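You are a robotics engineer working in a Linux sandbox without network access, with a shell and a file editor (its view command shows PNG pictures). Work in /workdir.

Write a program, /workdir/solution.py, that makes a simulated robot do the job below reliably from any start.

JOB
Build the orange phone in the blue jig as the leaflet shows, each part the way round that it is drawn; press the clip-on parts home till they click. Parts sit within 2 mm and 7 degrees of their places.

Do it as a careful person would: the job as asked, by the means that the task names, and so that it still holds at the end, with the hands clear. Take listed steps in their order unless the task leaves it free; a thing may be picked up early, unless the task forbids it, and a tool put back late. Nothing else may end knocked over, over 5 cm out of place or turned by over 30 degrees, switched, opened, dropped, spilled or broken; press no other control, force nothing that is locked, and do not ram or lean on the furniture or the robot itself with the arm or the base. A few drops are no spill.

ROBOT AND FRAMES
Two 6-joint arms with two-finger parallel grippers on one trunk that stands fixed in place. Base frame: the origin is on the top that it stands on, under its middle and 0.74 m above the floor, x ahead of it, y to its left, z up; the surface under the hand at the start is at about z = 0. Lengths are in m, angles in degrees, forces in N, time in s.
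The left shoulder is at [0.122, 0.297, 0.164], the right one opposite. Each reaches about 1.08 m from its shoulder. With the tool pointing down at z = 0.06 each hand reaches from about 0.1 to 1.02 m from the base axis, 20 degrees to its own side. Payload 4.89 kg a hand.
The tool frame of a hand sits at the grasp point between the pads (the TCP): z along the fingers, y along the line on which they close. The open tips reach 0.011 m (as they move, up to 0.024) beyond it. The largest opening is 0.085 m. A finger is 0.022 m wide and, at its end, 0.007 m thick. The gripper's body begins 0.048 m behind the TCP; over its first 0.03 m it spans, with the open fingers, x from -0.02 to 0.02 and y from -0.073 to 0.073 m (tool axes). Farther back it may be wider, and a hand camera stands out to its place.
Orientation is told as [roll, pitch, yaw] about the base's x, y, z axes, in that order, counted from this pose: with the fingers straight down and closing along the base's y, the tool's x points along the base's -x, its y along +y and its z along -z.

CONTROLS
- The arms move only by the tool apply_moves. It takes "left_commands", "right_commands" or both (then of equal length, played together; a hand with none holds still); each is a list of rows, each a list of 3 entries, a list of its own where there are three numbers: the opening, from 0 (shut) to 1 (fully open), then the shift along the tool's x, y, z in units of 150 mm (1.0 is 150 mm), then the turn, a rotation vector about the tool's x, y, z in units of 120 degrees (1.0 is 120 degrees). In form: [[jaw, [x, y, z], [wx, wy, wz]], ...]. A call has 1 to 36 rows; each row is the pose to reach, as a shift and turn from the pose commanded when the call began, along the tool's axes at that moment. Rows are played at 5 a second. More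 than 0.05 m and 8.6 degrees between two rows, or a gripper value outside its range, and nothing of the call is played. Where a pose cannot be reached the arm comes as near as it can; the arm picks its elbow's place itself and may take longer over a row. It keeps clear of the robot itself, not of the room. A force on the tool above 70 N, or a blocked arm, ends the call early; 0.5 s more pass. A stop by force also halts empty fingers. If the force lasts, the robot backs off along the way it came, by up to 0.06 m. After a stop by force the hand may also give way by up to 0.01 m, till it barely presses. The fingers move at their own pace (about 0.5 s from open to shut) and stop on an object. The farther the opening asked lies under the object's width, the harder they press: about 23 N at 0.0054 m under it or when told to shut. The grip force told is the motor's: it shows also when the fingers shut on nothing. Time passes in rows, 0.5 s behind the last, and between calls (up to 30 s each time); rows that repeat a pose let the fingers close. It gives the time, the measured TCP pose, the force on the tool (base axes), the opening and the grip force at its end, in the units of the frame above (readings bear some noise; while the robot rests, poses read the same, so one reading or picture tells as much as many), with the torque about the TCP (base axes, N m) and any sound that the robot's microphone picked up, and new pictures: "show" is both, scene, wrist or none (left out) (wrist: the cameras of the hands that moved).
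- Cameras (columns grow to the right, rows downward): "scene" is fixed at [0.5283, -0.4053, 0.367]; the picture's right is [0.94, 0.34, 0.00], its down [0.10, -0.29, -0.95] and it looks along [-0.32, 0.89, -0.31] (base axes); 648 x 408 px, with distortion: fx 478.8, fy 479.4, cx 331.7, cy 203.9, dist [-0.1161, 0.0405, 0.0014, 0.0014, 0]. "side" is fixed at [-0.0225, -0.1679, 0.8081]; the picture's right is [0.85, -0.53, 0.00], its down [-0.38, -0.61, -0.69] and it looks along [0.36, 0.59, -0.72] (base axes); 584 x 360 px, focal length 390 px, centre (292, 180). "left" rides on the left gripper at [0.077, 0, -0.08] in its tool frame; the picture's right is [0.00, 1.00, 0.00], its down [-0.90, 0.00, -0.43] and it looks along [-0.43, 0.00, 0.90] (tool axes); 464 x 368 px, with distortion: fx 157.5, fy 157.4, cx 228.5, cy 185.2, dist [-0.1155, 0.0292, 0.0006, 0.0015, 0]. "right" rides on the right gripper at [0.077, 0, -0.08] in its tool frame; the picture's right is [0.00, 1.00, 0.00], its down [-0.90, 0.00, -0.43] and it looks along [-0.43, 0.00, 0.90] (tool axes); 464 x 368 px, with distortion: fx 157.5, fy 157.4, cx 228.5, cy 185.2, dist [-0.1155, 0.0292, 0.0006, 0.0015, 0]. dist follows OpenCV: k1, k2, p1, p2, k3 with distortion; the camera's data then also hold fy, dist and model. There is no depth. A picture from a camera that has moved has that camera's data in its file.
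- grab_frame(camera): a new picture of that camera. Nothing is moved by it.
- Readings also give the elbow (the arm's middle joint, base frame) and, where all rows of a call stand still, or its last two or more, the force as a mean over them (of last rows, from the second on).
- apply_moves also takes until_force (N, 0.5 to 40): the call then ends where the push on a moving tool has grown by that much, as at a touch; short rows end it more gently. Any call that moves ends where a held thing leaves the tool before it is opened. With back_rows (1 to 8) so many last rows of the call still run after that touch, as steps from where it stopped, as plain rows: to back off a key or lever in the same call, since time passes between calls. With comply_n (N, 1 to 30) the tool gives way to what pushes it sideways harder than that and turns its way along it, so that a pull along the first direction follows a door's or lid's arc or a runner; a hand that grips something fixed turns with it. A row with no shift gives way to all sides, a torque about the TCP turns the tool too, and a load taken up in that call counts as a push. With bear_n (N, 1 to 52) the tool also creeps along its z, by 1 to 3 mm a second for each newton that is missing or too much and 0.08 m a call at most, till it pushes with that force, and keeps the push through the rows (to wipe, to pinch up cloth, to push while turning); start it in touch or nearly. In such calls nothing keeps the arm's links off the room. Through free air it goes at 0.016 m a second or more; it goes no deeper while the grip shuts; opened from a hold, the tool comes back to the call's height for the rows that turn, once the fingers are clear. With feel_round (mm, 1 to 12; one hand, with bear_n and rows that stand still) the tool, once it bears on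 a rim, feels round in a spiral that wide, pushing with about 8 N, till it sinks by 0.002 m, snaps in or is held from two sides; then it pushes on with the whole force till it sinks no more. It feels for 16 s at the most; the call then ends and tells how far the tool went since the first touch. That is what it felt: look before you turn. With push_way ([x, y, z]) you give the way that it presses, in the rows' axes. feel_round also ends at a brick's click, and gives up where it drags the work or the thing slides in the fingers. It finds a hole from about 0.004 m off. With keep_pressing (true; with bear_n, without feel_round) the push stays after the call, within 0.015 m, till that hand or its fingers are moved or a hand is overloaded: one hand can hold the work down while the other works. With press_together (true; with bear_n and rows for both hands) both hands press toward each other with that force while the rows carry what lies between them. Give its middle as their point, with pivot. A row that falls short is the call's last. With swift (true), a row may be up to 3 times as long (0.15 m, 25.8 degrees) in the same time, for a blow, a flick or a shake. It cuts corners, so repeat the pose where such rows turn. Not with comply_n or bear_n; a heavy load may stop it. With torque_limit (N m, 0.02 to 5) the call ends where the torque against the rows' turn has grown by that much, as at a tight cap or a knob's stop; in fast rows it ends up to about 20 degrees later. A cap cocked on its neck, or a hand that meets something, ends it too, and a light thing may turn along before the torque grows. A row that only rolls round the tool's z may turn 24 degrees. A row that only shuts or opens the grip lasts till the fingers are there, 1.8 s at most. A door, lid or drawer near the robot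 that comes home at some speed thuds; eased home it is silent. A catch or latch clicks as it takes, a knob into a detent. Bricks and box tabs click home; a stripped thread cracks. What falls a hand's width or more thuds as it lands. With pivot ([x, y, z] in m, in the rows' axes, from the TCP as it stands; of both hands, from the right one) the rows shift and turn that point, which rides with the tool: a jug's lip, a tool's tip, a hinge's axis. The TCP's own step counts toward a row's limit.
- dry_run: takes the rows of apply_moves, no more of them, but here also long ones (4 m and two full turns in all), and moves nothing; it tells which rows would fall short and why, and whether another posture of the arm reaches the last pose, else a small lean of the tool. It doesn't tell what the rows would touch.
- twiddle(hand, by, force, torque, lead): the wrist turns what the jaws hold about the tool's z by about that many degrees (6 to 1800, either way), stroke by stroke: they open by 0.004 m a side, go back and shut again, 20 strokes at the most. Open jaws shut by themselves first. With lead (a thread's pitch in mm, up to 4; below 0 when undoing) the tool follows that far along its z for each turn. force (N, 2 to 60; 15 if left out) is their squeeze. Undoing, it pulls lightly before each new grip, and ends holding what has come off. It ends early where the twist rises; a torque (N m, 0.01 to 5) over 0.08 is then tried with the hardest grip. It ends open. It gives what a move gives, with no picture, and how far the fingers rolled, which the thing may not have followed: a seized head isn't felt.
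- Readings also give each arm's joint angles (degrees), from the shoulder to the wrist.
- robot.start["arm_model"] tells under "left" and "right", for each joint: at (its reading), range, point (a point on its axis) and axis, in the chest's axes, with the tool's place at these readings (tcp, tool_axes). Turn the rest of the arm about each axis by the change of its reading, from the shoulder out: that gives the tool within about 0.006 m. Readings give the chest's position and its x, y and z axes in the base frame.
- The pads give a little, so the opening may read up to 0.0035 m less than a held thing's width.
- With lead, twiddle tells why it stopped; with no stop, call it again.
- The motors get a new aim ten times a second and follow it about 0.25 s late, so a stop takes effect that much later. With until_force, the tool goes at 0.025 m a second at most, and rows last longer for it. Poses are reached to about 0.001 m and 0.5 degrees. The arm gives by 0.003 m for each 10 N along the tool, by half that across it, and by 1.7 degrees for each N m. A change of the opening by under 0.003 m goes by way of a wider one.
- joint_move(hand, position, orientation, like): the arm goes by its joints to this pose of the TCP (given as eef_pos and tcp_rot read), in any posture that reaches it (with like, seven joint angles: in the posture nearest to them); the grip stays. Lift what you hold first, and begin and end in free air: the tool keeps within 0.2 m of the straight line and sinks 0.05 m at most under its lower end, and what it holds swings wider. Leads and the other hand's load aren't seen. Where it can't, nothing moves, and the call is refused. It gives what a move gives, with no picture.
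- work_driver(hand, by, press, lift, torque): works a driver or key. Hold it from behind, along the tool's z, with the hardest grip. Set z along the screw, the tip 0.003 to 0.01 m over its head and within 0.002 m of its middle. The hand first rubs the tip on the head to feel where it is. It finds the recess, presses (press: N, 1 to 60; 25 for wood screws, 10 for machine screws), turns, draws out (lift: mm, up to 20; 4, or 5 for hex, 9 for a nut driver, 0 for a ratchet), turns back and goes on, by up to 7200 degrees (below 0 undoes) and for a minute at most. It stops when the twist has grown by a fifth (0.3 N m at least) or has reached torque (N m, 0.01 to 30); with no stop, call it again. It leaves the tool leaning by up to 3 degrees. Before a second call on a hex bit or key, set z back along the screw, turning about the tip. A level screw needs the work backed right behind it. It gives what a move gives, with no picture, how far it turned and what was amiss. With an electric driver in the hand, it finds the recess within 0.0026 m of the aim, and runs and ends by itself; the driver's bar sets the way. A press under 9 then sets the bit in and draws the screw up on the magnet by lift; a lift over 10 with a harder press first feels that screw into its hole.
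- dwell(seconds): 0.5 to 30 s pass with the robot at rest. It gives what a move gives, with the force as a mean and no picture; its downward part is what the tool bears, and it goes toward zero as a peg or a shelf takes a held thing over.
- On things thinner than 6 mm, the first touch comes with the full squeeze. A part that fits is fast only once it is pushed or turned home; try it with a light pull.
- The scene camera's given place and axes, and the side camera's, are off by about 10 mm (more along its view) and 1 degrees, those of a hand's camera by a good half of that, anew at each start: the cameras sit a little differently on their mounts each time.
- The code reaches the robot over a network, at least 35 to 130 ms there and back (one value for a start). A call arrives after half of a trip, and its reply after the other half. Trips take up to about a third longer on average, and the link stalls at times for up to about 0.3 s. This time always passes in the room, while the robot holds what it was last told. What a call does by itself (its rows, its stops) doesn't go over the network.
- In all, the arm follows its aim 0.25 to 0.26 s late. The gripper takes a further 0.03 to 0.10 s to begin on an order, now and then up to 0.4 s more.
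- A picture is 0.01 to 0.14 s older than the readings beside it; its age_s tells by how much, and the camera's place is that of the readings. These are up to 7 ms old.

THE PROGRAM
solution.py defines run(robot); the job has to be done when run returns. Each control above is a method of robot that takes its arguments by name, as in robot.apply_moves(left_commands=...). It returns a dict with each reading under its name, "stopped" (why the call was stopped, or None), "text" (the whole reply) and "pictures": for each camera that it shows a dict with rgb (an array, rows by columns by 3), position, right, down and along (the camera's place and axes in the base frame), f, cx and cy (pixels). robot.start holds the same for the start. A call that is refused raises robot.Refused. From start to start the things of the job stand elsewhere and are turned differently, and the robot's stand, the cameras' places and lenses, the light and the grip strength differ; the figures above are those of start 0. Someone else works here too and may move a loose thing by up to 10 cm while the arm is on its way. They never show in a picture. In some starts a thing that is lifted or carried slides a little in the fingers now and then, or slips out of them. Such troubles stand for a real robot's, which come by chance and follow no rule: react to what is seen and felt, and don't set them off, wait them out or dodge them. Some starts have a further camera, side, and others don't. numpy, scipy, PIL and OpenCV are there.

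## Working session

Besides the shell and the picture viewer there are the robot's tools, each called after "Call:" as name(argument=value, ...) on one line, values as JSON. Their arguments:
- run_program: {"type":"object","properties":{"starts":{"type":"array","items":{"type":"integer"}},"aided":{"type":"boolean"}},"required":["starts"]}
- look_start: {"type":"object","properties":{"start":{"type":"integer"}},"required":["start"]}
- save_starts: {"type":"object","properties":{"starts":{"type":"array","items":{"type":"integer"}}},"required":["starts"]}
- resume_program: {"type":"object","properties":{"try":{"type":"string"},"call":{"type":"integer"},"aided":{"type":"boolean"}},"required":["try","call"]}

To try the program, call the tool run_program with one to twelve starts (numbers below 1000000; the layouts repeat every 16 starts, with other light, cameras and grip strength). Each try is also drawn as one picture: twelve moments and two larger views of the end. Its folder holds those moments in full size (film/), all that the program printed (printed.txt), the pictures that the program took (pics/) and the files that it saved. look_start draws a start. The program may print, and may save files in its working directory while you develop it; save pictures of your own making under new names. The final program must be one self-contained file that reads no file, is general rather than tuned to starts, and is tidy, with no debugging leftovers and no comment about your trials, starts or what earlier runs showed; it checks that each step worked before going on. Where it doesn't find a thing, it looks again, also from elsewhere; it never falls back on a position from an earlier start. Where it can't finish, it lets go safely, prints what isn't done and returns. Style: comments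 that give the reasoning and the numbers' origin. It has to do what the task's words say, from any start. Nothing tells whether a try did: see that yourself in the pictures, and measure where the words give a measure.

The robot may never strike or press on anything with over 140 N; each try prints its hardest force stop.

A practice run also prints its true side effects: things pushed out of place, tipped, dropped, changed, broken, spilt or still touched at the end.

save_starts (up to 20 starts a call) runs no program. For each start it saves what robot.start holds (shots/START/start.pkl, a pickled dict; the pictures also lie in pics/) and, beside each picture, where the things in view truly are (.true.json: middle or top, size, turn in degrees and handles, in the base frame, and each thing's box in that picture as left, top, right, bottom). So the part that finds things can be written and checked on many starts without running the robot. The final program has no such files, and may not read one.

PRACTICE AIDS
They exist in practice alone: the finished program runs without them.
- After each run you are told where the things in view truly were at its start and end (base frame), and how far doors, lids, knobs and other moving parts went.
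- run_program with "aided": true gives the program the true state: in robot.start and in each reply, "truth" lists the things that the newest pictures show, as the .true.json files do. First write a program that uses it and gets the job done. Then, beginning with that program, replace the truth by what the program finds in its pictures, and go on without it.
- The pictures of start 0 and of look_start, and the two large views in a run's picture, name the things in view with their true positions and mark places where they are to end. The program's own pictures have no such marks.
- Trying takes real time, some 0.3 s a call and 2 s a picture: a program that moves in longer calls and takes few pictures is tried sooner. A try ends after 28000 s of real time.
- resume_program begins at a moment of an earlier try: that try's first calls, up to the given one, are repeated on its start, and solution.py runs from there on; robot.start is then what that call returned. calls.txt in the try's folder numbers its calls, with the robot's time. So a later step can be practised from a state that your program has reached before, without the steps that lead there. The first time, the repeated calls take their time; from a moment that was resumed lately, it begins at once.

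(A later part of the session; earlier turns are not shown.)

```bash
cd /workdir && cat src/38_search.py src/40_kin.py
```

```text
# ----------------------------------------------------------------------------------------------
# Searching pictures for a shape
# ----------------------------------------------------------------------------------------------
SEARCH_LEVEL = 0.012        # about the middle between the tops of parts on the bench and on pedestals
TRAY = np.array([133, 144, 127], np.float32)
GRAIN = 10                  # the variance that the pictures' grain leaves in a cell


def templates(shape, paints, symmetry, step, pixel):
    """For each yaw: the shape's colours from straight above, the ground's share, and a window round it."""
    half = int(shape.reach / step) + 4
    shares = shape.draw(np.array([0, 0, 1.0]), np.zeros(2), (2 * half + 1,) * 2, step)
    # From one yaw to the next the far corner moves by about two cells.
    yaws = np.linspace(0, symmetry, max(1, round(np.radians(symmetry) * shape.reach / step / 2)), endpoint=False)
    for paint in paints:
        layers = blur(np.dstack([shares @ paint @ COLOUR_AXES, 1 - shares[..., 0], shape.lettered(shares)]), 0.8)
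        layers[..., 1:3] = blur(layers[..., 1:3], 0.7 * pixel / step)     # the cameras smear hue more than brightness
        for yaw in yaws:
            turned = cv2.warpAffine(layers, cv2.getRotationMatrix2D((half, half), yaw, 1), layers.shape[:2])
            cover, text = turned[..., 3], turned[..., 4]
            shade = 1 - 0.4 * blur(cover, 0.004 / step)     # a soft shadow lies round each thing
            yield yaw, turned[..., :3].transpose(2, 0, 1), (1 - cover) * shade, np.minimum(1, 3 * blur(cover, 1.5)) - 0.9 * text


def strangeness(ground):
    """Squared distance of colours (first axis) from those of bench, tray or both, in light or shade."""
    usual = np.array([BENCH, TRAY]) @ COLOUR_AXES
    amounts = np.tensordot(np.linalg.pinv(usual.T), ground, 1)
    light = amounts.sum(0)
    tray = np.clip(amounts[1] / np.maximum(light, 0.1), -0.2, 1.1)
    return ((ground - np.clip(light, 0.55, 1.5) * np.tensordot(usual.T, [1 - tray, tray], 1)) ** 2).sum(0)


def search(view, shape, symmetry, near=None, count=2, any_ground=False):
    """The places in a view that look most like the shape lying face up: (score, point, yaw) each.

    The score is the share of the contrast in the window that the shape explains, given the best ground
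    colour and brightness. The points lie at SEARCH_LEVEL.
    """
    eye = view.camera.p
    height = eye[2] - SEARCH_LEVEL
    step = max(0.9 * height / view.focal[0], np.ptp(shape.points[:, :2], axis=0).min() / (10 if near is None else 16))
    # The search goes out to 45 degrees from the vertical, or 0.025 m round a given point.
    size = cv2.getOptimalDFTSize(2 * int(((height if near is None else 0.025) + shape.reach) / step) + 9)
    centre = Frame([*(eye if near is None else near)[:2], SEARCH_LEVEL])
    fine = 1 if step < 1.5 * height / view.focal[0] else 3
    image, valid = view.plan(centre, (fine * size,) * 2, step / fine)
    image = blur(cv2.resize(image, (size, size), interpolation=cv2.INTER_AREA), 0.5) @ COLOUR_AXES
    valid = cv2.resize(valid.astype(np.float32), (size, size), interpolation=cv2.INTER_AREA)
    image, power, valid = [rfft2(layers) for layers in (image.transpose(2, 0, 1), (image ** 2).sum(-1), valid)]

    def summed(spectrum):
        """For each place of the template's corner, the sum over the template."""
        return irfft2(spectrum, (size, size))[..., :size - len(window) + 1, :size - len(window) + 1]

    best = best_yaw = 0
    paints = shape.paints[:1] if near is None else shape.paints
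    for yaw, paint, ground, window in templates(shape, paints, symmetry, step, height / view.focal[0]):
        area, bare = window.sum(), np.sum(ground ** 2 * window)
        overlap = np.tensordot(paint, ground * window, 2)[:, None, None] / bare
        paint = paint - ground * overlap
        kernels = rfft2(np.array([*paint * window, ground * window / bare, window]), (size, size)).conj()
        along, round_it = summed((image * kernels[:3]).sum(0)), summed(image * kernels[3])
        norm, total = np.sum(paint ** 2 * window), summed(power * kernels[4])
        gain = np.clip(along / norm, *BRIGHTNESS)
        miss = total - bare * (round_it ** 2).sum(0) - 2 * gain * along + gain ** 2 * norm
        miss += 0 if any_ground else bare * strangeness(round_it - gain * overlap)
        contrast = total - (summed(image * kernels[4]) ** 2).sum(0) / area
        score = 1 - (miss + GRAIN * area) / (contrast + GRAIN * area)
        score[summed(valid * kernels[4]) < 0.9 * area] = 0
        best, best_yaw = np.maximum(best, score), np.where(score > best, yaw, best_yaw)
    found = []
    for _ in range(count):
        cell = np.unravel_index(best.argmax(), best.shape)
        if best[cell] > 0:
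            found.append((best[cell], centre([*(np.array(cell) - (len(best) - 1) / 2) * step, 0]), best_yaw[cell]))
        cv2.circle(best, (int(cell[1]), int(cell[0])), len(window) // 2, 0, -1)
    return found


# ----------------------------------------------------------------------------------------------
# The arms' geometry, and paths that keep them clear of the room and of each other
# ----------------------------------------------------------------------------------------------
# Link sizes are those of robot.start["arm_model"]; the right arm mirrors the left one in y.
SHOULDER = np.array([0.06, 0.42, 0.164])
UPPER_ARM, FOREARM, WRIST_LINK, TOOL_LENGTH = 0.425, 0.392, 0.100, 0.242
UPPER_OFFSET, FOREARM_OFFSET, TOOL_OFFSET = 0.138, 0.007, 0.134
SIDE = {"left": 1.0, "right": -1.0}
OTHER = {"left": "right", "right": "left"}
DOWN = np.diag([-1.0, 1.0, -1.0])                 # the tool's axes at roll = pitch = yaw = 0
CAMERA_ON_TOOL = np.array([0.077, 0.0, -0.08])
MARGIN = 0.008                                    # least gap between the arm's hull and anything else
SHY = 0.016                                       # the robot itself refuses to come nearer to its own body


def hand_hull(opening, load=()):
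    """Balls (x, y, z, radius; tool axes) that cover a hand and what it holds."""
    # Toward its own body the robot reckons with this much linkage at any opening (tried with dry_run).
    reckoned = [[0, s * 0.05, -0.065, 0.031] for s in BOTH]
    body = [[0, 0, -0.135, 0.042], [0, 0, -0.10, 0.042], [0, 0, -0.065, 0.033], [0, 0.04, -0.08, 0.027],
            [0, -0.04, -0.08, 0.027], [0.08, 0, -0.092, 0.022], [0.055, 0, -0.105, 0.015], [-0.052, 0, -0.095, 0.025]]
    # The linkage spans 0.073 m a side when open and about 0.055 m when shut.
    finger, knuckle = opening / 2 + 0.005, 0.033 + 0.2 * opening
    fingers = [[0, s * y, z, r] for s in BOTH
               for y, z, r in ((finger, 0.005, 0.013), (finger + 0.006, -0.022, 0.018), (knuckle, -0.052, 0.023))]
    return np.array([*reckoned, *body, *fingers, *load])


def chain(points, radius, count):
    """Balls along the straight line between two points."""
    a, b = np.array(points, float)
    return [[*(a + t * (b - a)), radius] for t in np.linspace(0, 1, count)]


# The mast between the arms as the fixed cameras show it: foot, plate, leaning pole and head.
MAST_BALLS = np.array(
    chain([(0, 0, 0.02), (0, 0, 0.06)], 0.055, 2) + chain([(-0.10, 0, 0.095), (0.072, 0, 0.095)], 0.028, 8)
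    + chain([(0, 0, 0.11), (-0.16, 0, 0.75)], 0.024, 22) + chain([(-0.16, 0, 0.78), (-0.16, 0, 0.9)], 0.025, 4)
    + chain([(-0.13, -0.11, 0.9), (-0.13, 0.11, 0.9)], 0.06, 5))


def tool_frame(p, yaw, lean=(0, 0, 0)):
    """The tool at p pointing down with this yaw, then leaned by a rotation vector in its own axes."""
    return Frame(p, turn_z(yaw) @ DOWN @ turn_by(lean))


def posture(side, tools, hull=()):
    """Inverse kinematics of one arm, elbow up, for a list of tool frames.

    Returns the balls that cover the arm (poses x balls x 4), how many degrees are left to the
    nearest joint limit (below 0: out of reach), and heading and roll of the first and last joint.
    """
    mirror = np.array([1.0, SIDE[side], 1.0])
    p = np.array([t.p for t in tools]) * mirror
    R = np.array([t.R for t in tools]) * mirror[:, None] * mirror
    axis = R[:, :, 2]
    wrist = p - TOOL_LENGTH * axis
    out = wrist[:, :2] - SHOULDER[:2]
    distance = np.linalg.norm(out, axis=1)
    heading = np.arctan2(out[:, 1], out[:, 0]) + np.arcsin(np.minimum(1, TOOL_OFFSET / distance))
    ahead = np.stack([np.cos(heading), np.sin(heading), 0 * heading], 1)
    outward = np.stack([-np.sin(heading), np.cos(heading), 0 * heading], 1)
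    link = unit(np.cross(axis, outward))
    hub = wrist - WRIST_LINK * link
    reach, rise = np.sum((hub - SHOULDER) * ahead, 1), hub[:, 2] - SHOULDER[2]
    cosine = (reach ** 2 + rise ** 2 - UPPER_ARM ** 2 - FOREARM ** 2) / (2 * UPPER_ARM * FOREARM)
    bend = np.arccos(np.clip(cosine, -1, 1))
    lift = np.arctan2(reach, rise) - np.arctan2(FOREARM * np.sin(bend), UPPER_ARM + FOREARM * np.cos(bend))
    roll = np.degrees(np.arctan2(np.sum(axis * np.cross(link, R[:, :, 0]), 1), -np.sum(link * R[:, :, 0], 1)))
    # Bent by under 12 degrees the elbow is too near to stretched; past 159 the wrist nears the upper arm.
    slack = np.min([np.degrees(bend) - 12, 158.5 - np.degrees(bend), 174 - abs(roll),
                    165 - abs(np.degrees(heading)), 1000 * (distance - TOOL_OFFSET - 0.02)], 0)

    elbow = SHOULDER + UPPER_ARM * (np.sin(lift)[:, None] * ahead + np.cos(lift)[:, None] * [0, 0, 1])
    shoulder = SHOULDER + 0 * p
    fore = hub + (TOOL_OFFSET - FOREARM_OFFSET) * outward
    tubes = [(shoulder - [0, 0, 0.13], shoulder + [0, 0, 0.01], 0.068, 3),
             (shoulder - 0.07 * outward, shoulder - 0.158 * outward, 0.062, 3),
             (shoulder - UPPER_OFFSET * outward, elbow - UPPER_OFFSET * outward, 0.054, 11),
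             (elbow - 0.158 * outward, elbow, 0.062, 4),
             (elbow - FOREARM_OFFSET * outward, fore, 0.044, 11),
             (fore + 0.02 * outward, hub, 0.044, 5),
             (hub - 0.02 * link, wrist, 0.044, 4),
             (wrist - 0.02 * axis, wrist + 0.08 * axis, 0.044, 4)]
    balls = [np.c_[a + t * (b - a), np.full(len(p), r)] for a, b, r, n in tubes for t in np.linspace(0, 1, n)]
    balls += [np.c_[p + R @ ball[:3], np.full(len(p), ball[3])] for ball in hull]
    return np.stack(balls, 1) * [*mirror, 1], slack, np.degrees(heading), roll


# Among an arm's balls: its base, base to upper arm, wrist and hand, the linkage as the robot reckons it.
BASE, TRUNK, HAND, RECKONED = slice(0, 3), slice(0, 17), slice(37, None), slice(45, 47)


def ball_gap(a, b):
    """Least gap between two sets of balls, for each pose of the first."""
    squares = sum((a[..., :, None, axis] - b[..., None, :, axis]) ** 2 for axis in range(3))
    return (np.sqrt(squares) - a[..., :, None, 3] - b[..., None, :, 3]).min((-1, -2))


class Room:
    """What stands in the arms' way: convex solids, each a list of planes (outward normal, offset)."""

    def __init__(self):
        self.solids = {}

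    def put(self, name, frame, planes):
        normals = unit(np.array([n for n, _ in planes], float)) @ frame.R.T
        points = frame([point for _, point in planes])
        self.solids[name] = (normals, np.sum(normals * points, 1))

    def hides(self, eye, point):
        """Whether a solid stands between the eye and the point, or round the point."""
        ray = np.linspace(eye, point, 30)
        return any(np.all(ray @ normals.T < offsets - 0.01, 1).any() for normals, offsets in self.solids.values())

    def gap(self, balls):
        moving = np.delete(balls, np.r_[BASE, RECKONED], 1)
        gap = np.minimum(ball_gap(moving, MAST_BALLS), ball_gap(balls[:, HAND], balls[:, TRUNK]) - SHY)
        for normals, offsets in self.solids.values():
            outside = (moving[..., :3] @ normals.T - offsets).max(-1) - moving[..., 3]
            gap = np.minimum(gap, outside.min(1))
        return gap


def lean_of(tool):
    """The tool's lean, as tool_frame takes it."""
    tilt = np.cross([0, 0, -1], tool.R[:, 2])
    return np.degrees(np.arcsin(np.linalg.norm(tilt))) * tool.R.T @ tilt / (np.linalg.norm(tilt) + 1e-12)


def blend(side, start, goal, swing):
    """Tool frames from start to goal, at most 0.01 m and 2 degrees apart.

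    The tool goes straight, or with swing in an arc round the shoulder. It turns the way that keeps
    the last joint within its range.
    """
    _, _, heading, roll = posture(side, [start, goal])
    leans = [lean_of(start), lean_of(goal)]
    yaw = SIDE[side] * (heading + roll)
    yaw += wrap(np.array([yaw_of(t.R @ turn_by(-lean) @ DOWN) for t, lean in zip((start, goal), leans)]) - yaw)
    centre = SHOULDER[:2] * [1, SIDE[side]]
    ends = [complex(*(t.p[:2] - centre)) for t in (start, goal)]
    sweep = np.angle(ends[1] / ends[0])
    length = np.linalg.norm(goal.p - start.p) + swing * 0.5 * abs(sweep) * max(map(abs, ends))
    turn = abs(yaw[1] - yaw[0]) + np.linalg.norm(leans[1] - leans[0])
    frames = []
    for t in np.linspace(0, 1, 2 + int(max(length / 0.01, turn / 2))):
        p = start.p + t * (goal.p - start.p)
        if swing:
            z = ends[0] * np.exp(1j * sweep * t) * (1 + t * (abs(ends[1] / ends[0]) - 1))
            p[:2] = centre + [z.real, z.imag]
        frames.append(tool_frame(p, yaw[0] + t * (yaw[1] - yaw[0]), leans[0] + t * (leans[1] - leans[0])))
    return frames


def polar_tool(side, heading, reach, z, roll=0.0):
    """The upright tool for a heading of the first joint, a reach along it and a roll of the last."""
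    c, s = np.cos(np.radians(heading)), np.sin(np.radians(heading))
    x, y = SHOULDER[0] + reach * c + TOOL_OFFSET * s, SHOULDER[1] + reach * s - TOOL_OFFSET * c
    return tool_frame([x, SIDE[side] * y, z], SIDE[side] * (heading + roll))


def clearance(room, side, tools, hull, other=None):
    """For each tool frame the arm's least gap to the room and the other arm; -1 where out of reach."""
    balls, slack, _, _ = posture(side, tools, hull)
    gap = room.gap(balls)
    if other is not None:
        gap = np.minimum(gap, ball_gap(balls[:, BASE.stop:], other) - SHY)
    return np.where(slack < 0, -1.0, gap)


def find_path(room, side, start, goal, hull, other):
    """A clear path as a list of tool frames, or None. It may be as tight as its own ends are."""
    ends = clearance(room, side, [start, goal], hull, other)
    if ends[1] < MARGIN / 2:
        return None

    def leg(a, b):
        for swing in (False, True):
            frames = blend(side, a, b, swing)
            checked = frames[::-2]
            # Away from its ends the path keeps 0.02 m, since the arm lags and cuts corners.
            needed = np.min([np.full(len(checked), 0.02)] + [
                gap - 0.002 + 0.1 * np.maximum(0, np.linalg.norm([f.p - end.p for f in checked], axis=1) - 0.035)
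                for gap, end in zip(np.maximum(ends, -0.05), (start, goal))], 0)
            if np.all(clearance(room, side, checked, hull, other) >= needed):
                return frames
        return None

    direct = leg(start, goal)
    if direct:
        return direct
    _, _, heading, roll = posture(side, [start, goal])
    low, lean = min(start.p[2], goal.p[2]), Frame(R=turn_by((lean_of(start) + lean_of(goal)) / 2))
    stops = [polar_tool(side, h, r, z, q) @ lean
             for h in np.linspace(heading.min() - 15, heading.max() + 15, 7) for r in (0.25, 0.35, 0.45, 0.55, 0.65)
             for z in (low, low + 0.1, 0.35, 0.5) for q in {roll[0], roll[1], roll.mean()}]
    stops += [end.shifted([dx, 0, dz]) for end in (start, goal) for dx in (0, -0.08) for dz in (0.05, 0.15, 0.3)]
    stops = [s for s, gap in zip(stops, clearance(room, side, stops, hull, other)) if gap > 0.02]
    stops.sort(key=lambda s: np.linalg.norm(s.p - start.p) + np.linalg.norm(s.p - goal.p))
    outward, inward = [], []
    for stop in stops[:80]:
        first, last = leg(start, stop), leg(stop, goal)
        if first and last:
            return first + last[1:]
        outward += [first] * bool(first)
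        inward += [last] * bool(last)
    for first in outward[::max(1, len(outward) // 8)]:
        for last in inward[::max(1, len(inward) // 8)]:
            middle = leg(first[-1], last[0])
            if middle:
                return first + middle[1:] + last[1:]
    return None
```

```bash
cd /workdir && cat src/50_rig.py src/60_grips.py
```

```text
# ----------------------------------------------------------------------------------------------
# Moving the hands
# ----------------------------------------------------------------------------------------------
FULL_OPENING = 0.085
TRAVEL_HEIGHT = 0.08    # of the TCP: the tips and what hangs from them then clear the jig and the trays
BRISK, GENTLE = 0.2, 0.1    # m/s, with empty fingers and with a part in them
GIVE = 0.0003           # the arm gives by this many m for each N along the tool


class Hand:
    """One arm with its gripper and camera. Lengths are in m and in the base frame."""

    def __init__(self, rig, side):
        self.rig, self.side = rig, side
        self.mount = Mount()
        self.jaw = min(rig.reply[side + "_gripper_width"], FULL_OPENING)      # the opening asked for
        self.bias = np.zeros(3)
        self.aim = self.tool                                                  # the pose commanded
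        self.sounds, self.load = [], []                                       # load: balls round what it holds
        # The two arms' readings differ by about 1 mm, so each keeps its own measure of bench and phone.
        self.bench, self.phone = 0.0, None

    def reading(self, name):
        return self.rig.reply[f"{self.side}_{name}"]

    @property
    def other(self):
        return self.rig.hands[OTHER[self.side]]

    @property
    def opening(self):
        return self.reading("gripper_width")

    @property
    def tool(self):
        turn = Rotation.from_euler("xyz", self.reading("tcp_rot"), degrees=True).as_matrix()
        return Frame(self.reading("eef_pos") + self.bias, turn @ DOWN)

    @property
    def force(self):
        return np.array(self.rig.reply.get(self.side + "_mean force", self.reading("force")))

    @property
    def clicked(self):
        """Whether a clip has snapped in, and not popped out again."""
        return [sound for sound in self.sounds if sound in ("snap", "pop")][-1:] == ["snap"]

    @property
    def hull(self):
        return hand_hull(max(self.opening, self.jaw), self.load)

    @property
    def balls(self):
        return posture(self.side, [self.tool], self.hull)[0][0]

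    def take_in(self, picture):
        """The view of a picture taken at rest. Parts are measured by the camera's stated place, so the
        TCP reading, which is up to some mm off that, is shifted to agree with it."""
        view = View(picture, self.mount, self.side, self.opening)
        miss = view.tool.p - self.tool.p
        miss *= 1.0 if np.linalg.norm(miss) > 0.6 * MM else 0.5
        self.bias, self.aim = self.bias + miss, self.aim.shifted(miss)
        return view

    def look(self):
        self.hold(show="wrist")
        return self.take_in(self.rig.reply["pictures"][self.side])

    def play(self, steps, **options):
        """One call of apply_moves; steps are frames relative to the pose commanded at its start."""
        rows = [[self.jaw / FULL_OPENING, np.round(s.p / 0.15, 7).tolist(), np.round(turn_of(s.R) / 120, 7).tolist()]
                for s in steps]
        self.rig.reply = self.rig.robot.apply_moves(**{self.side + "_commands": rows}, **options)
        for line in self.rig.reply["text"].splitlines():
            self.sounds += line.replace(",", " ").split()[1:] if line.startswith("heard:") else []
        return self.rig.reply["stopped"]

    def hold(self, rows=1, **options):
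        return self.play([Frame()] * rows, **options)

    def rows(self, tools, **options):
        """Moves through these tool frames. The arm stops up to 1 mm from what is commanded, anew at each
        move, so the commanded pose is kept track of and only drawn slowly toward the readings."""
        back = self.aim.inverse()
        stopped = self.play([back @ tool for tool in tools], **options)
        miss = offset(self.tool, tools[-1])
        lost = stopped or np.linalg.norm(miss[:3]) > 1.8 * MM or np.linalg.norm(miss[3:]) > 0.015
        self.aim = self.tool if lost else nudged(tools[-1], 0.3 * miss)
        return stopped

    def settle(self, goal, within, turn=0.35):
        """Asks for a pose again and again until the arm happens to stop near enough to it.

        within: mm along the pads, across them and in height; turn: degrees.
        """
        axes = np.array([np.cross(goal.R[:, 1], UP), goal.R[:, 1], UP])
        for attempt in range(60):
            miss, slack = offset(self.tool, goal), 1 + attempt / 25
            square = np.degrees(np.abs(miss[3:]).max()) <= turn * slack
            if square and np.all(np.abs(axes @ miss[:3]) <= np.multiply(within, MM * slack)):
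                return
            if self.force[2] > 6 or self.rows([Frame(goal.p, self.aim.R if square else goal.R)]):
                break
        raise Trouble(f"the {self.side} hand does not come to rest at {goal.p.round(3)}")

    def bear(self, force, rows):
        """Creeps straight down until it pushes with this force. Rows that stand still keep it on its line."""
        stopped = self.hold(rows, bear_n=force, push_way=(-self.aim.R[2]).tolist())
        self.aim = self.tool.shifted([0, 0, -self.force[2] * GIVE])
        return stopped

    def lower(self, goal, way=UP):
        """The last stretch down to a tool frame, slowly and ready to stop at a touch."""
        stopped = self.rows([goal.shifted(0.005 * way), goal], until_force=5)
        miss = self.tool.p - goal.p
        if stopped:
            self.aim = goal.shifted(miss @ way * way)       # after a touch the commanded pose stays on its line
        if np.linalg.norm(miss) > (1.2 if stopped else 2.5) * MM:
            raise Trouble(f"the {self.side} hand {'met something' if stopped else 'stays'} {np.linalg.norm(miss) / MM:.0f} mm short")

    def rise(self, height, way=UP):
        start = self.aim
        return self.rows([start.shifted(part * height * way) for part in (0.15, 0.5, 1)])

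    def follow(self, path):
        """Runs along a path from blend or find_path, easing in and out."""
        tools, last = [], path[0]
        for index, tool in enumerate(path[1:], 1):
            # Path frames are 0.01 m and 2 degrees apart; rows may be 0.05 m and 8.6 degrees.
            limit = min((GENTLE if self.load else BRISK) / 5, 0.015 * (1 + len(tools)), 0.01 + 0.005 * (len(path) - index))
            if (index == len(path) - 1 or np.linalg.norm(path[index + 1].p - last.p) > limit
                    or np.linalg.norm(turn_of(last.R.T @ path[index + 1].R)) > 7.2):
                tools.append(tool)
                last = tool
        while tools:
            chunk, tools = tools[:22], tools[22:]
            stopped = self.rows(chunk)
            if stopped:
                raise Trouble(f"the {self.side} arm was stopped on its way: {stopped}")
            miss = self.tool.inverse() @ chunk[-1]
            if np.linalg.norm(miss.p) > 0.008 or np.linalg.norm(turn_of(miss.R)) > 1.3:
                raise Trouble(f"the {self.side} arm fell short of {chunk[-1].p.round(3)}")

    def room_for(self, tools, opening=None):
        """For each tool frame the gap to the room and to the other arm's base, which cannot make way."""
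        hull = self.hull if opening is None else hand_hull(opening)
        return clearance(self.rig.room, self.side, tools, hull, self.other.balls[BASE])

    def path_to(self, goal):
        return find_path(self.rig.room, self.side, self.tool, goal, self.hull, self.other.balls)

    def go(self, goal, then=()):
        """Goes to a tool frame by a clear path. The other arm makes way for it, and for the frames to come."""
        wanted = posture(self.side, [goal, *then], self.hull)[0]
        path = ball_gap(wanted, self.other.balls[BASE.stop:]).min() > SHY + MARGIN and self.path_to(goal)
        if not path:
            free_run = find_path(self.rig.room, self.side, self.tool, goal, self.hull, self.other.balls[BASE])
            if not free_run:
                raise Trouble(f"no clear way for the {self.side} arm to {goal.p.round(3)}")
            for park in self.other.parks(wanted, posture(self.side, free_run[::-5], self.hull)[0])[:12]:
                path = self.other.path_to(park) and find_path(
                    self.rig.room, self.side, self.tool, goal, self.hull, posture(self.other.side, [park], self.other.hull)[0][0])
                if path:
                    self.other.follow(self.other.path_to(park))
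                    break
            else:
                raise Trouble(f"the {self.other.side} arm cannot make way for the other")
        self.follow(path)

    def travel(self, goal, then=()):
        """Goes from one low place to another, by way of the travel height unless they are near each other."""
        start = self.tool
        if np.linalg.norm(goal.p - start.p) > 0.09 or np.linalg.norm(turn_of(start.R.T @ goal.R)) > 15:
            for end in (start, goal):
                if end.p[2] < TRAVEL_HEIGHT - 0.008:
                    self.go(end.shifted((TRAVEL_HEIGHT - end.p[2]) * UP), [goal, *then])
        self.go(goal, then)

    def vantages(self, point, distance, way=UP, yaw=None):
        """Tool frames from which the camera sees a point from about this way and distance: (cost, frame),
        cheapest first. The tool turns little, or to the yaw given."""
        start = (self.tool.yaw + 180) if yaw is None else yaw
        ways = [way, UP] + [turn_z(a) @ [np.sin(b), 0, np.cos(b)] for a in range(0, 360, 45) for b in (0.35, 0.65)]
        camera, options = (STATED_CAMERA @ self.mount.error).p, []
        for turn in range(-180, 180, 30):
            for lean in (0, 20, -20):
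                axes = tool_frame([0, 0, 0], start + turn, (0, lean, 0)).R
                for other in ways:
                    x, y, z = -other @ axes
                    tool = Frame(point + distance * other - axes @ camera, axes)
                    # The point must lie between the fingertips and the picture's edge.
                    if -0.5 < x / z < 0.25 and abs(y / z) < 0.7:
                        tool.p[2] = max(tool.p[2], TRAVEL_HEIGHT - 0.014)
                        cost = 6 * np.linalg.norm(other - way) + abs(lean) / 20 + abs(turn) / (90 if yaw is None else 30)
                        options.append((cost, tool))
        options.sort(key=lambda option: option[0])
        for first in range(0, len(options), 12):
            batch = options[first:first + 12]
            yield from (option for option, gap in zip(batch, self.room_for([tool for _, tool in batch])) if gap > MARGIN)

    def parks(self, *others):
        """Tool frames in which this arm is out of the other's way, best first.

        others: the other arm's balls in the poses that it has to reach, and in those that it may pass.
        """
        roll = np.clip(posture(self.side, [self.tool])[3][0], -90, 90)
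        parks = [polar_tool(self.side, heading, reach, z, roll) for heading in range(-120, 106, 15)
                 for reach in (0.22, 0.32, 0.45) for z in (0.3, 0.45, 0.62)]
        parks = [park for park, gap in zip(parks, clearance(self.rig.room, self.side, parks, self.hull)) if gap > 0.025]
        gaps = np.array([[ball_gap(balls, own[BASE.stop:]).min() for balls in others]
                         for own in posture(self.side, parks, self.hull)[0]])
        costs = 0.02 * np.linalg.norm([park.p - self.tool.p for park in parks], axis=1) - np.minimum(gaps, 0.12).mean(1)
        return [parks[index] for index in np.argsort(costs) if gaps[index, 0] > SHY + MARGIN]

    def set_jaw(self, opening):
        self.jaw = float(np.clip(opening, 0, FULL_OPENING))
        self.hold()


class Rig:
    """The robot, its latest reply and what is known of the room."""

    def __init__(self, robot):
        self.robot, self.reply, self.room = robot, robot.start, Room()
        self.hands = {side: Hand(self, side) for side in SIDE}

    def look_at(self, point, distance, way=UP, yaw=None, hands=None):
        """A view of a point, by the hand that gets the best one with the least ado; None if none can."""
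        offers = []
        for hand in hands or self.hands.values():
            for cost, tool in islice(hand.vantages(np.asarray(point), distance, way, yaw), 3):
                offers.append((cost + 2 * np.linalg.norm(tool.p - hand.tool.p), hand, tool))
        for _, hand, tool in sorted(offers, key=lambda offer: offer[0]):
            try:
                hand.travel(tool)
                return hand.look()
            except Trouble as trouble:
                print(f"  looking from elsewhere: {trouble}")
        return None



# ----------------------------------------------------------------------------------------------
# Where the fingers can go
# ----------------------------------------------------------------------------------------------
FINGER_HALF_WIDTH, FINGER_THICKNESS = 0.011, 0.007
PLAY, RELEASE = 0.003, 0.0015       # between each open pad and the part: in the open, and among other parts
# Leaning about the closing line keeps the wrist off the bases, the mast and the walls.
LEANS = (0, 12, -12, 22, -22, 32, -32, 42, -42)
# With under 2 mm of a side between them, the tips ride over its top; from 3.6 mm on they hold well.
DEPTHS = np.array([2.4, 2.8, 3.6, 6]) * MM
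SKIM = 0.6 * MM                     # the tips stay this far over what a part lies on


def nip_frame(point, closing, lean, opening):
    """The tool that closes along this direction (degrees), with the fingertips' lowest edge at the point.

    Upright, that is the middle of their ends; leaned, it is their lower corner.
    """
    return tool_frame(point, closing - 90, (0, lean, 0)) @ Frame([FINGER_HALF_WIDTH * np.sign(lean), 0, -fingertip(opening)])


def finger_points(opening, play):
    """Points (tool axes) on the ends and narrow faces of the fingers, which may open by play a side.

    The fingers are taken 0.8 mm larger all round, since the arm stops about that far from its aim.
    """
    edge, thickness = FINGER_HALF_WIDTH + 0.8 * MM, FINGER_THICKNESS + 0.8 * MM + play
    x, back = np.array([(x, 0) for x in np.linspace(-edge, edge, 33)] + [(s * edge, z * MM) for s in BOTH for z in range(1, 12)]).T
    across = opening / 2 + np.linspace(0, thickness, 14)
    return np.stack(np.broadcast_arrays(x, np.r_[across, -across][:, None], fingertip(opening) - back), -1).reshape(-1, 3)


class Relief:
    """Heights of the jig and of what is built in it, in the frame's axes."""

    STEP, SIZE = 0.25 * MM, np.array([900, 560])

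    def __init__(self, parts):
        self.heights = np.full(self.SIZE, -JIG_PAD * MM, np.float32)
        # The fingers may land on the frame and the boards. A finger beside another part could wedge there
        # and lift the whole board out, so those count 0.8 mm higher.
        placed = [(JIG, Frame([0, 0, -JIG_PAD * MM]))]
        placed += [(part.shape, part.place.shifted((0 if part.thin else 0.8 * MM) * UP)) for part in parts]
        for top in sorted((pose(top) for shape, pose in placed for top, _, _ in shape.solids), key=lambda ring: ring[0, 2]):
            cv2.fillConvexPoly(self.heights, self.cells(top)[:, ::-1], float(top[0, 2]))

    def cells(self, points):
        return np.clip(points[:, :2] / self.STEP + self.SIZE / 2, 0, self.SIZE - 1).round().astype(np.int32)

    def headroom(self, points):
        return np.min(points[:, 2] - self.heights[tuple(self.cells(points).T)])


class Grip:
    """A way to hold a part.

    tool: the tool in the part's axes. under: how far the tips reach below the part's foot. short: how
    far above its seat the part still is when the fingers meet walls or neighbours.
    """

    def __init__(self, part, relief, closing, lean, along, depth):
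        self.width, self.closing, self.lean, self.depth = part.sides[closing // 90 % 2], closing, lean, depth
        self.kind = (closing, lean, round(along / 0.03))
        # Along the tool's x: the finger's middle, or its low corner 2.5 mm past the part's middle.
        point = turn_z(closing + 90) @ [along - 2.5 * MM * np.sign(lean), 0, part.sides[2] - depth]
        self.tool = nip_frame(point, closing, lean, self.width)
        self.points = self.tool(finger_points(self.width, RELEASE))
        self.under = depth - part.sides[2]
        self.short = max(0.0, -relief.headroom(part.place(self.points)))
        self.weakness = (0.04 * abs(along) - min(depth, DEPTHS[2]) - 0.15 * depth) / MM + 0.04 * abs(lean) + 0.4 * bool(lean)


def all_grips(part, relief):
    """The grips to choose from, each with its cost for setting the part in."""
    found, depths = [], {*DEPTHS, np.clip(part.sides[2] - SKIM, DEPTHS[0], DEPTHS[-1])}
    for closing in (0, 90, 180, 270):
        if part.sides[closing // 90 % 2] < FULL_OPENING - 0.008:
            # The strip's two plugs lie at opposite ends of the pads, so it can only be held square.
            square = part.shape is LINK_STRIP
            for lean in LEANS[:1] if square else LEANS:
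                # The pads have to cover a small part's middle; the frame and the cover can be held off it.
                shifts = [0] if square else [0, 1.5, -1.5] if lean else [*range(-10, 11)]
                shifts += [-34, 34] if part.shape.reach > 0.06 else []
                found += [Grip(part, relief, closing, lean, along * MM, depth) for along in shifts for depth in depths]
    # Let go within the 2 mm of a pocket's walls, a part is guided to its seat; from higher up it tumbles.
    guided = max(2 * MM, min(grip.short for grip in found) + 1.5 * MM)
    for grip in found:
        grip.cost = grip.weakness + (0.6 * grip.short + 3 * max(0, grip.short - guided)) / MM
    return found


def press_tools(part, spot, relief):
    """Tool frames (phone's axes) that put the shut fingertips on a spot of the seated part, clear of
    its neighbours, with a cost each."""
    points, found = finger_points(0.0, 0.0), []
    for closing in (0, 90, 180, 270):
        for lean in LEANS[:-2]:
            options = []
            for x in (0,) if lean else (0, 3, -3, 6, -6, 9, -9):
                for y in (0, 2, -2, 4, -4):
                    tool = part.place @ nip_frame(spot + turn_z(closing + 90) @ [x * MM, y * MM, 0], closing, lean, 0.0)
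                    short = max(0.0, -relief.headroom(tool(points)))
                    options.append((3 * short / MM + 0.05 * np.hypot(x, 2 * y) + 0.02 * abs(lean) + 0.3 * bool(lean), tool))
            found.append(min(options, key=lambda option: option[0]))
    return found
```

```bash
cd /workdir && cat src/70_find.py
```

```text
# ----------------------------------------------------------------------------------------------
# Finding the jig and the parts
# ----------------------------------------------------------------------------------------------
CLOSE = 0.135                           # the nearest view that keeps the fingertips 0.04 m over the bench
PEDESTAL = 0.007
DOUBTFUL, SURE = 0.3, 0.62              # a look-alike explains up to half of a close view, the right part more
LEVELS = np.array([0, 6, 13]) * MM      # what parts lie on: the bench, a tray, a pedestal in a tray


def agreement(compared):
    return np.mean([c.explained for c in compared])


def measure(views, part, point, yaw, levels):
    """How well the views agree with a part, and its pose. The first view shows it at this point (on
    SEARCH_LEVEL) with about this yaw, and it lies near one of these levels."""
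    shape, eye = part.shape, views[0].camera.p
    free, long = "xyzZ" if part.symmetry else "xyz", shape.reach > 0.02
    tries = []
    for foot in levels:
        top = eye + (point - eye) * (eye[2] - foot - shape.level) / (eye[2] - point[2])
        for flip in (0, 180) if part.symmetry == 360 else (0,):
            guess = Frame(top - shape.level * UP, turn_z(yaw + flip))
            tries.append(fit(views, shape, guess, free, SOFTS if long else SOFTS[1:]))
    pose, compared = max(tries, key=lambda result: agreement(result[1]))
    if long:
        # A long part may lie with one end on the edge of a tray or of the jig.
        leaning, also = fit(views, shape, pose, "xyzXYZ")
        if leaning.tilt > 1.5 and agreement(also) > agreement(compared) + 0.02:
            pose, compared = leaning, also
    return agreement(compared), pose


def on_level(pose):
    return np.array([*pose.p[:2], SEARCH_LEVEL])


def covers(shape, centre, yaw, point):
    """Whether the point lies on a shape with this centre and yaw, or within 3 mm of it."""
    return np.all(np.abs((point - centre) @ turn_z(yaw))[:2] < np.abs(shape.points[:, :2]).max(0) + 3 * MM)


class Finder:
    """Knows the bench from the hand cameras' pictures."""

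    def __init__(self, rig):
        self.rig = rig
        self.overview = [hand.take_in(rig.reply["pictures"][side]) for side, hand in rig.hands.items()]
        self.side_wall, self.back_wall, self.leaflet = survey_room(rig.room, self.overview, 0.015)
        self.jig, self.leads, self.known, self.wanted = None, {}, {}, list(PARTS)

    def survey(self, spacing=0.19, shift=0.0):
        """Views of the whole bench, from the side wall to 1.1 m from it; beyond that lies another job."""
        columns = self.side_wall - np.arange(0.13 + shift, 1.1, spacing)
        rows = np.arange(0.15 + shift / 2, self.back_wall - 0.05, spacing)
        views = []
        for point in [np.array([x, y, 0]) for i, y in enumerate(columns) for x in rows[::(-1) ** i]]:
            x, y, _ = self.leaflet.inverse()(point)
            if x < 0 or abs(y) > 0.21:
                views.append(self.rig.look_at(point, 1.25 * spacing))
        return [view for view in views if view]

    def hits(self, views, shape, symmetry):
        """Where the views show something like the shape, the likeliest first: (score, point, yaw)."""
        found = []
        for view in views:
            for score, point, yaw in search(view, shape, symmetry, count=4):
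                # Slanted views show the sides too, which the search does not draw.
                score -= 0.15 * (np.linalg.norm((point - view.camera.p)[:2]) / view.camera.p[2]) ** 2
                if score > 0.1 and self.side_wall - point[1] < 1.15 and not self.rig.room.hides(view.camera.p, point):
                    found.append((score, point, yaw))
        found.sort(key=lambda hit: -hit[0])
        return [hit for i, hit in enumerate(found) if all(np.linalg.norm(hit[1] - other[1]) > 0.02 for other in found[:i])]

    def sort_out(self, views):
        """For each part still wanted, the places to look for it. A place goes first to the part most like it."""
        hits = [(hit, part) for part in self.wanted for hit in self.hits(views, part.shape, part.symmetry)
                if not covers(FRAME, self.jig.p, self.jig.yaw, hit[1])]
        taken, leads = {}, {part: [] for part in self.wanted}
        for (score, point, yaw), part in sorted(hits, key=lambda entry: -entry[0][0]):
            if part not in taken and not any(covers(other.shape, *place, point) for other, place in taken.items()):
                taken[part] = (point, yaw)
                leads[part].insert(0, (point, yaw))
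            elif score > 0.25:
                leads[part].append((point, yaw))
        return leads

    def start(self):
        """Finds the jig and measures the bench's height by a touch on its pad, then both cameras' mounts."""
        for shift in (0.0, 0.09):
            self.overview += self.survey(shift=shift)
            for _, point, _ in self.hits(self.overview, JIG, 360)[:2]:
                view = self.rig.look_at(point, 0.2)
                found = self.hits([view], JIG, 360) if view else []
                if found and self.take_jig(view, *found[0][1:]):
                    self.side_wall, self.back_wall, self.leaflet = survey_room(self.rig.room, self.overview, 0.006)
                    self.leads = self.sort_out(self.overview[2:])
                    return
        raise Trouble("the jig is not to be seen")

    def take_jig(self, view, point, yaw):
        """Whether the jig is here. Its red arrow tells the camera end; the mount may still be 0.01 m off."""
        ends = [Frame([*point[:2], 0.008], turn_z(yaw + turn)) for turn in (0, 180)]
        redness = [np.percentile(tint(view.plan(end @ Frame([-0.088, 0, 0]), (24, 24), MM)[0])[..., 0], 95) for end in ends]
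        print("  jig ends", np.round(redness, 2))
        if max(redness) < 0.2:
            return False
        self.jig = Frame([*point[:2], 0], ends[int(np.argmax(redness))].R)
        for hand in self.rig.hands.values():
            self.touch_pad(hand)
            self.jig = self.calibrate(hand)
            hand.phone = self.jig.shifted(JIG_PAD * MM * UP)
        return True

    def touch_pad(self, hand):
        hand.jaw = 0.0
        tools = [self.jig @ nip_frame([x, 0, JIG_PAD * MM + 0.008], closing, 0, 0.0) for x in (0, 0.04, -0.04) for closing in (0, 90, 180, 270)]
        tools = [tool for tool, gap in zip(tools, hand.room_for(tools)) if gap > MARGIN]
        if tools:
            tool = min(tools, key=lambda tool: abs(wrap(tool.yaw - hand.tool.yaw)))
            hand.travel(tool.shifted(0.02 * UP))
            hand.look()
            hand.go(tool)
            hand.bear(2, 20)
            hand.bear(3, 4)
            hand.bench = hand.tool.p[2] - fingertip(0) - JIG_PAD * MM
            print(f"  {hand.side} touch {hand.bench / MM:.2f} {hand.force}")
            hand.rise(0.02)

    def calibrate(self, hand):
        """Turning the hand between the views tells the camera's offset from the jig's."""
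        views = []
        for index, roll in enumerate((-150, -90, -30, 30, 90, 150)):
            yaw = SIDE[hand.side] * (posture(hand.side, [tool_frame(self.jig.p, 0)])[2][0] + roll)
            point = self.jig([(-0.04, 0.04, 0)[index % 3], 0, 0.01])
            view = self.rig.look_at(point, (0.15, 0.19)[index % 2], yaw=yaw, hands=[hand])
            views += [view] if view else []
        pose, explained = calibrate(views, JIG, Frame([*self.jig.p[:2], hand.bench], self.jig.R))
        hand.mount.known = True
        print(f"  {hand.side} mount", (hand.mount.error.p / MM).round(2), turn_of(hand.mount.error.R).round(2),
              (pose.p / MM).round(2), round(pose.yaw, 2), np.round(explained, 2))
        return pose

    def whereabouts(self, part, last_seen):
        """Places to look for a part, ever more widely: (point, yaw). Places known to hold another are left out."""
        def open_leads(leads):
            return (lead for lead in leads if not any(
                covers(other.shape, *self.known[other], lead[0]) for other in self.wanted if other is not part and other in self.known))

        leads = list(open_leads([lead for lead in (last_seen, self.known.get(part)) if lead] + self.leads[part][:4]))
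        yield from leads[:1]
        yield from open_leads(leads[1:2] if not last_seen else [])
        if leads:
            # It may have been moved by 0.1 m. The fingers hide one side, so the hand looks twice.
            first = self.rig.look_at(leads[0][0], 0.21)
            second = first and self.rig.look_at(leads[0][0], 0.21, yaw=first.tool.yaw, hands=[self.rig.hands[first.side]])
            yield from open_leads(self.sort_out([view for view in (first, second) if view])[part][:2])
        yield from open_leads(leads[1 if last_seen else 2:])
        for spacing, shift in ((0.19, 0.09), (0.14, 0.0)):
            self.leads = self.sort_out(self.survey(spacing, shift))
            yield from open_leads(self.leads[part][:4])

    def match(self, hand, views, part, point):
        """How well the part fits what two close views show near the point, and its pose there."""
        on_phone = covers(FRAME, self.jig.p, self.jig.yaw, point)
        levels = hand.phone.p[2] + part.place.p[2] + np.array([0, 3, 7]) * MM if on_phone else hand.bench + LEVELS
        on_jig, best = covers(JIG, self.jig.p, self.jig.yaw, point), (0.0, None)
        for pair in (views, views[::-1]):
            for score, found, yaw in search(pair[0], part.shape, part.symmetry, point, 1, on_jig):
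                if score > 0.22 and best[0] < SURE and not self.rig.room.hides(pair[0].camera.p, found):
                    best = max(best, measure(pair, part, found, yaw, levels), key=lambda result: result[0])
        return best

    def inspect(self, hand, part, point):
        """The part's pose and the view of it from above, if close views show it near this point."""
        distance = CLOSE + 0.4 * part.shape.reach
        above = self.rig.look_at(point, distance, hands=[hand])
        if not above:
            raise Trouble(f"the {hand.side} hand gets no view of {point.round(3)}")
        # A second view from 30 degrees to the side gives the height, and is free of the metals' glare.
        ray = unit(above.camera.p - point)
        aside = above.tool.R[:, 1] * (-1 if ray @ above.tool.R[:, 1] > 0 else 1)
        views = [above, self.rig.look_at(point, distance, unit(ray + 0.58 * aside), hands=[hand]) or above]
        agreed, pose = self.match(hand, views, part, point)
        print(f"  seen", pose and (pose.p / MM).round(1), pose and f"{pose.yaw:.1f} tilt {pose.tilt:.1f} agreed {agreed:.2f}")
        if agreed < DOUBTFUL:
            return None
        for other in self.wanted if agreed < SURE else []:
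            better, there = self.match(hand, views, other, on_level(pose)) if other is not part else (0, None)
            if better > agreed and covers(other.shape, there.p, there.yaw, pose.p):
                print(f"  that is the {other.name} {better:.2f}")
                self.known[other] = (on_level(there), there.yaw)
                return None
        return pose, above
```

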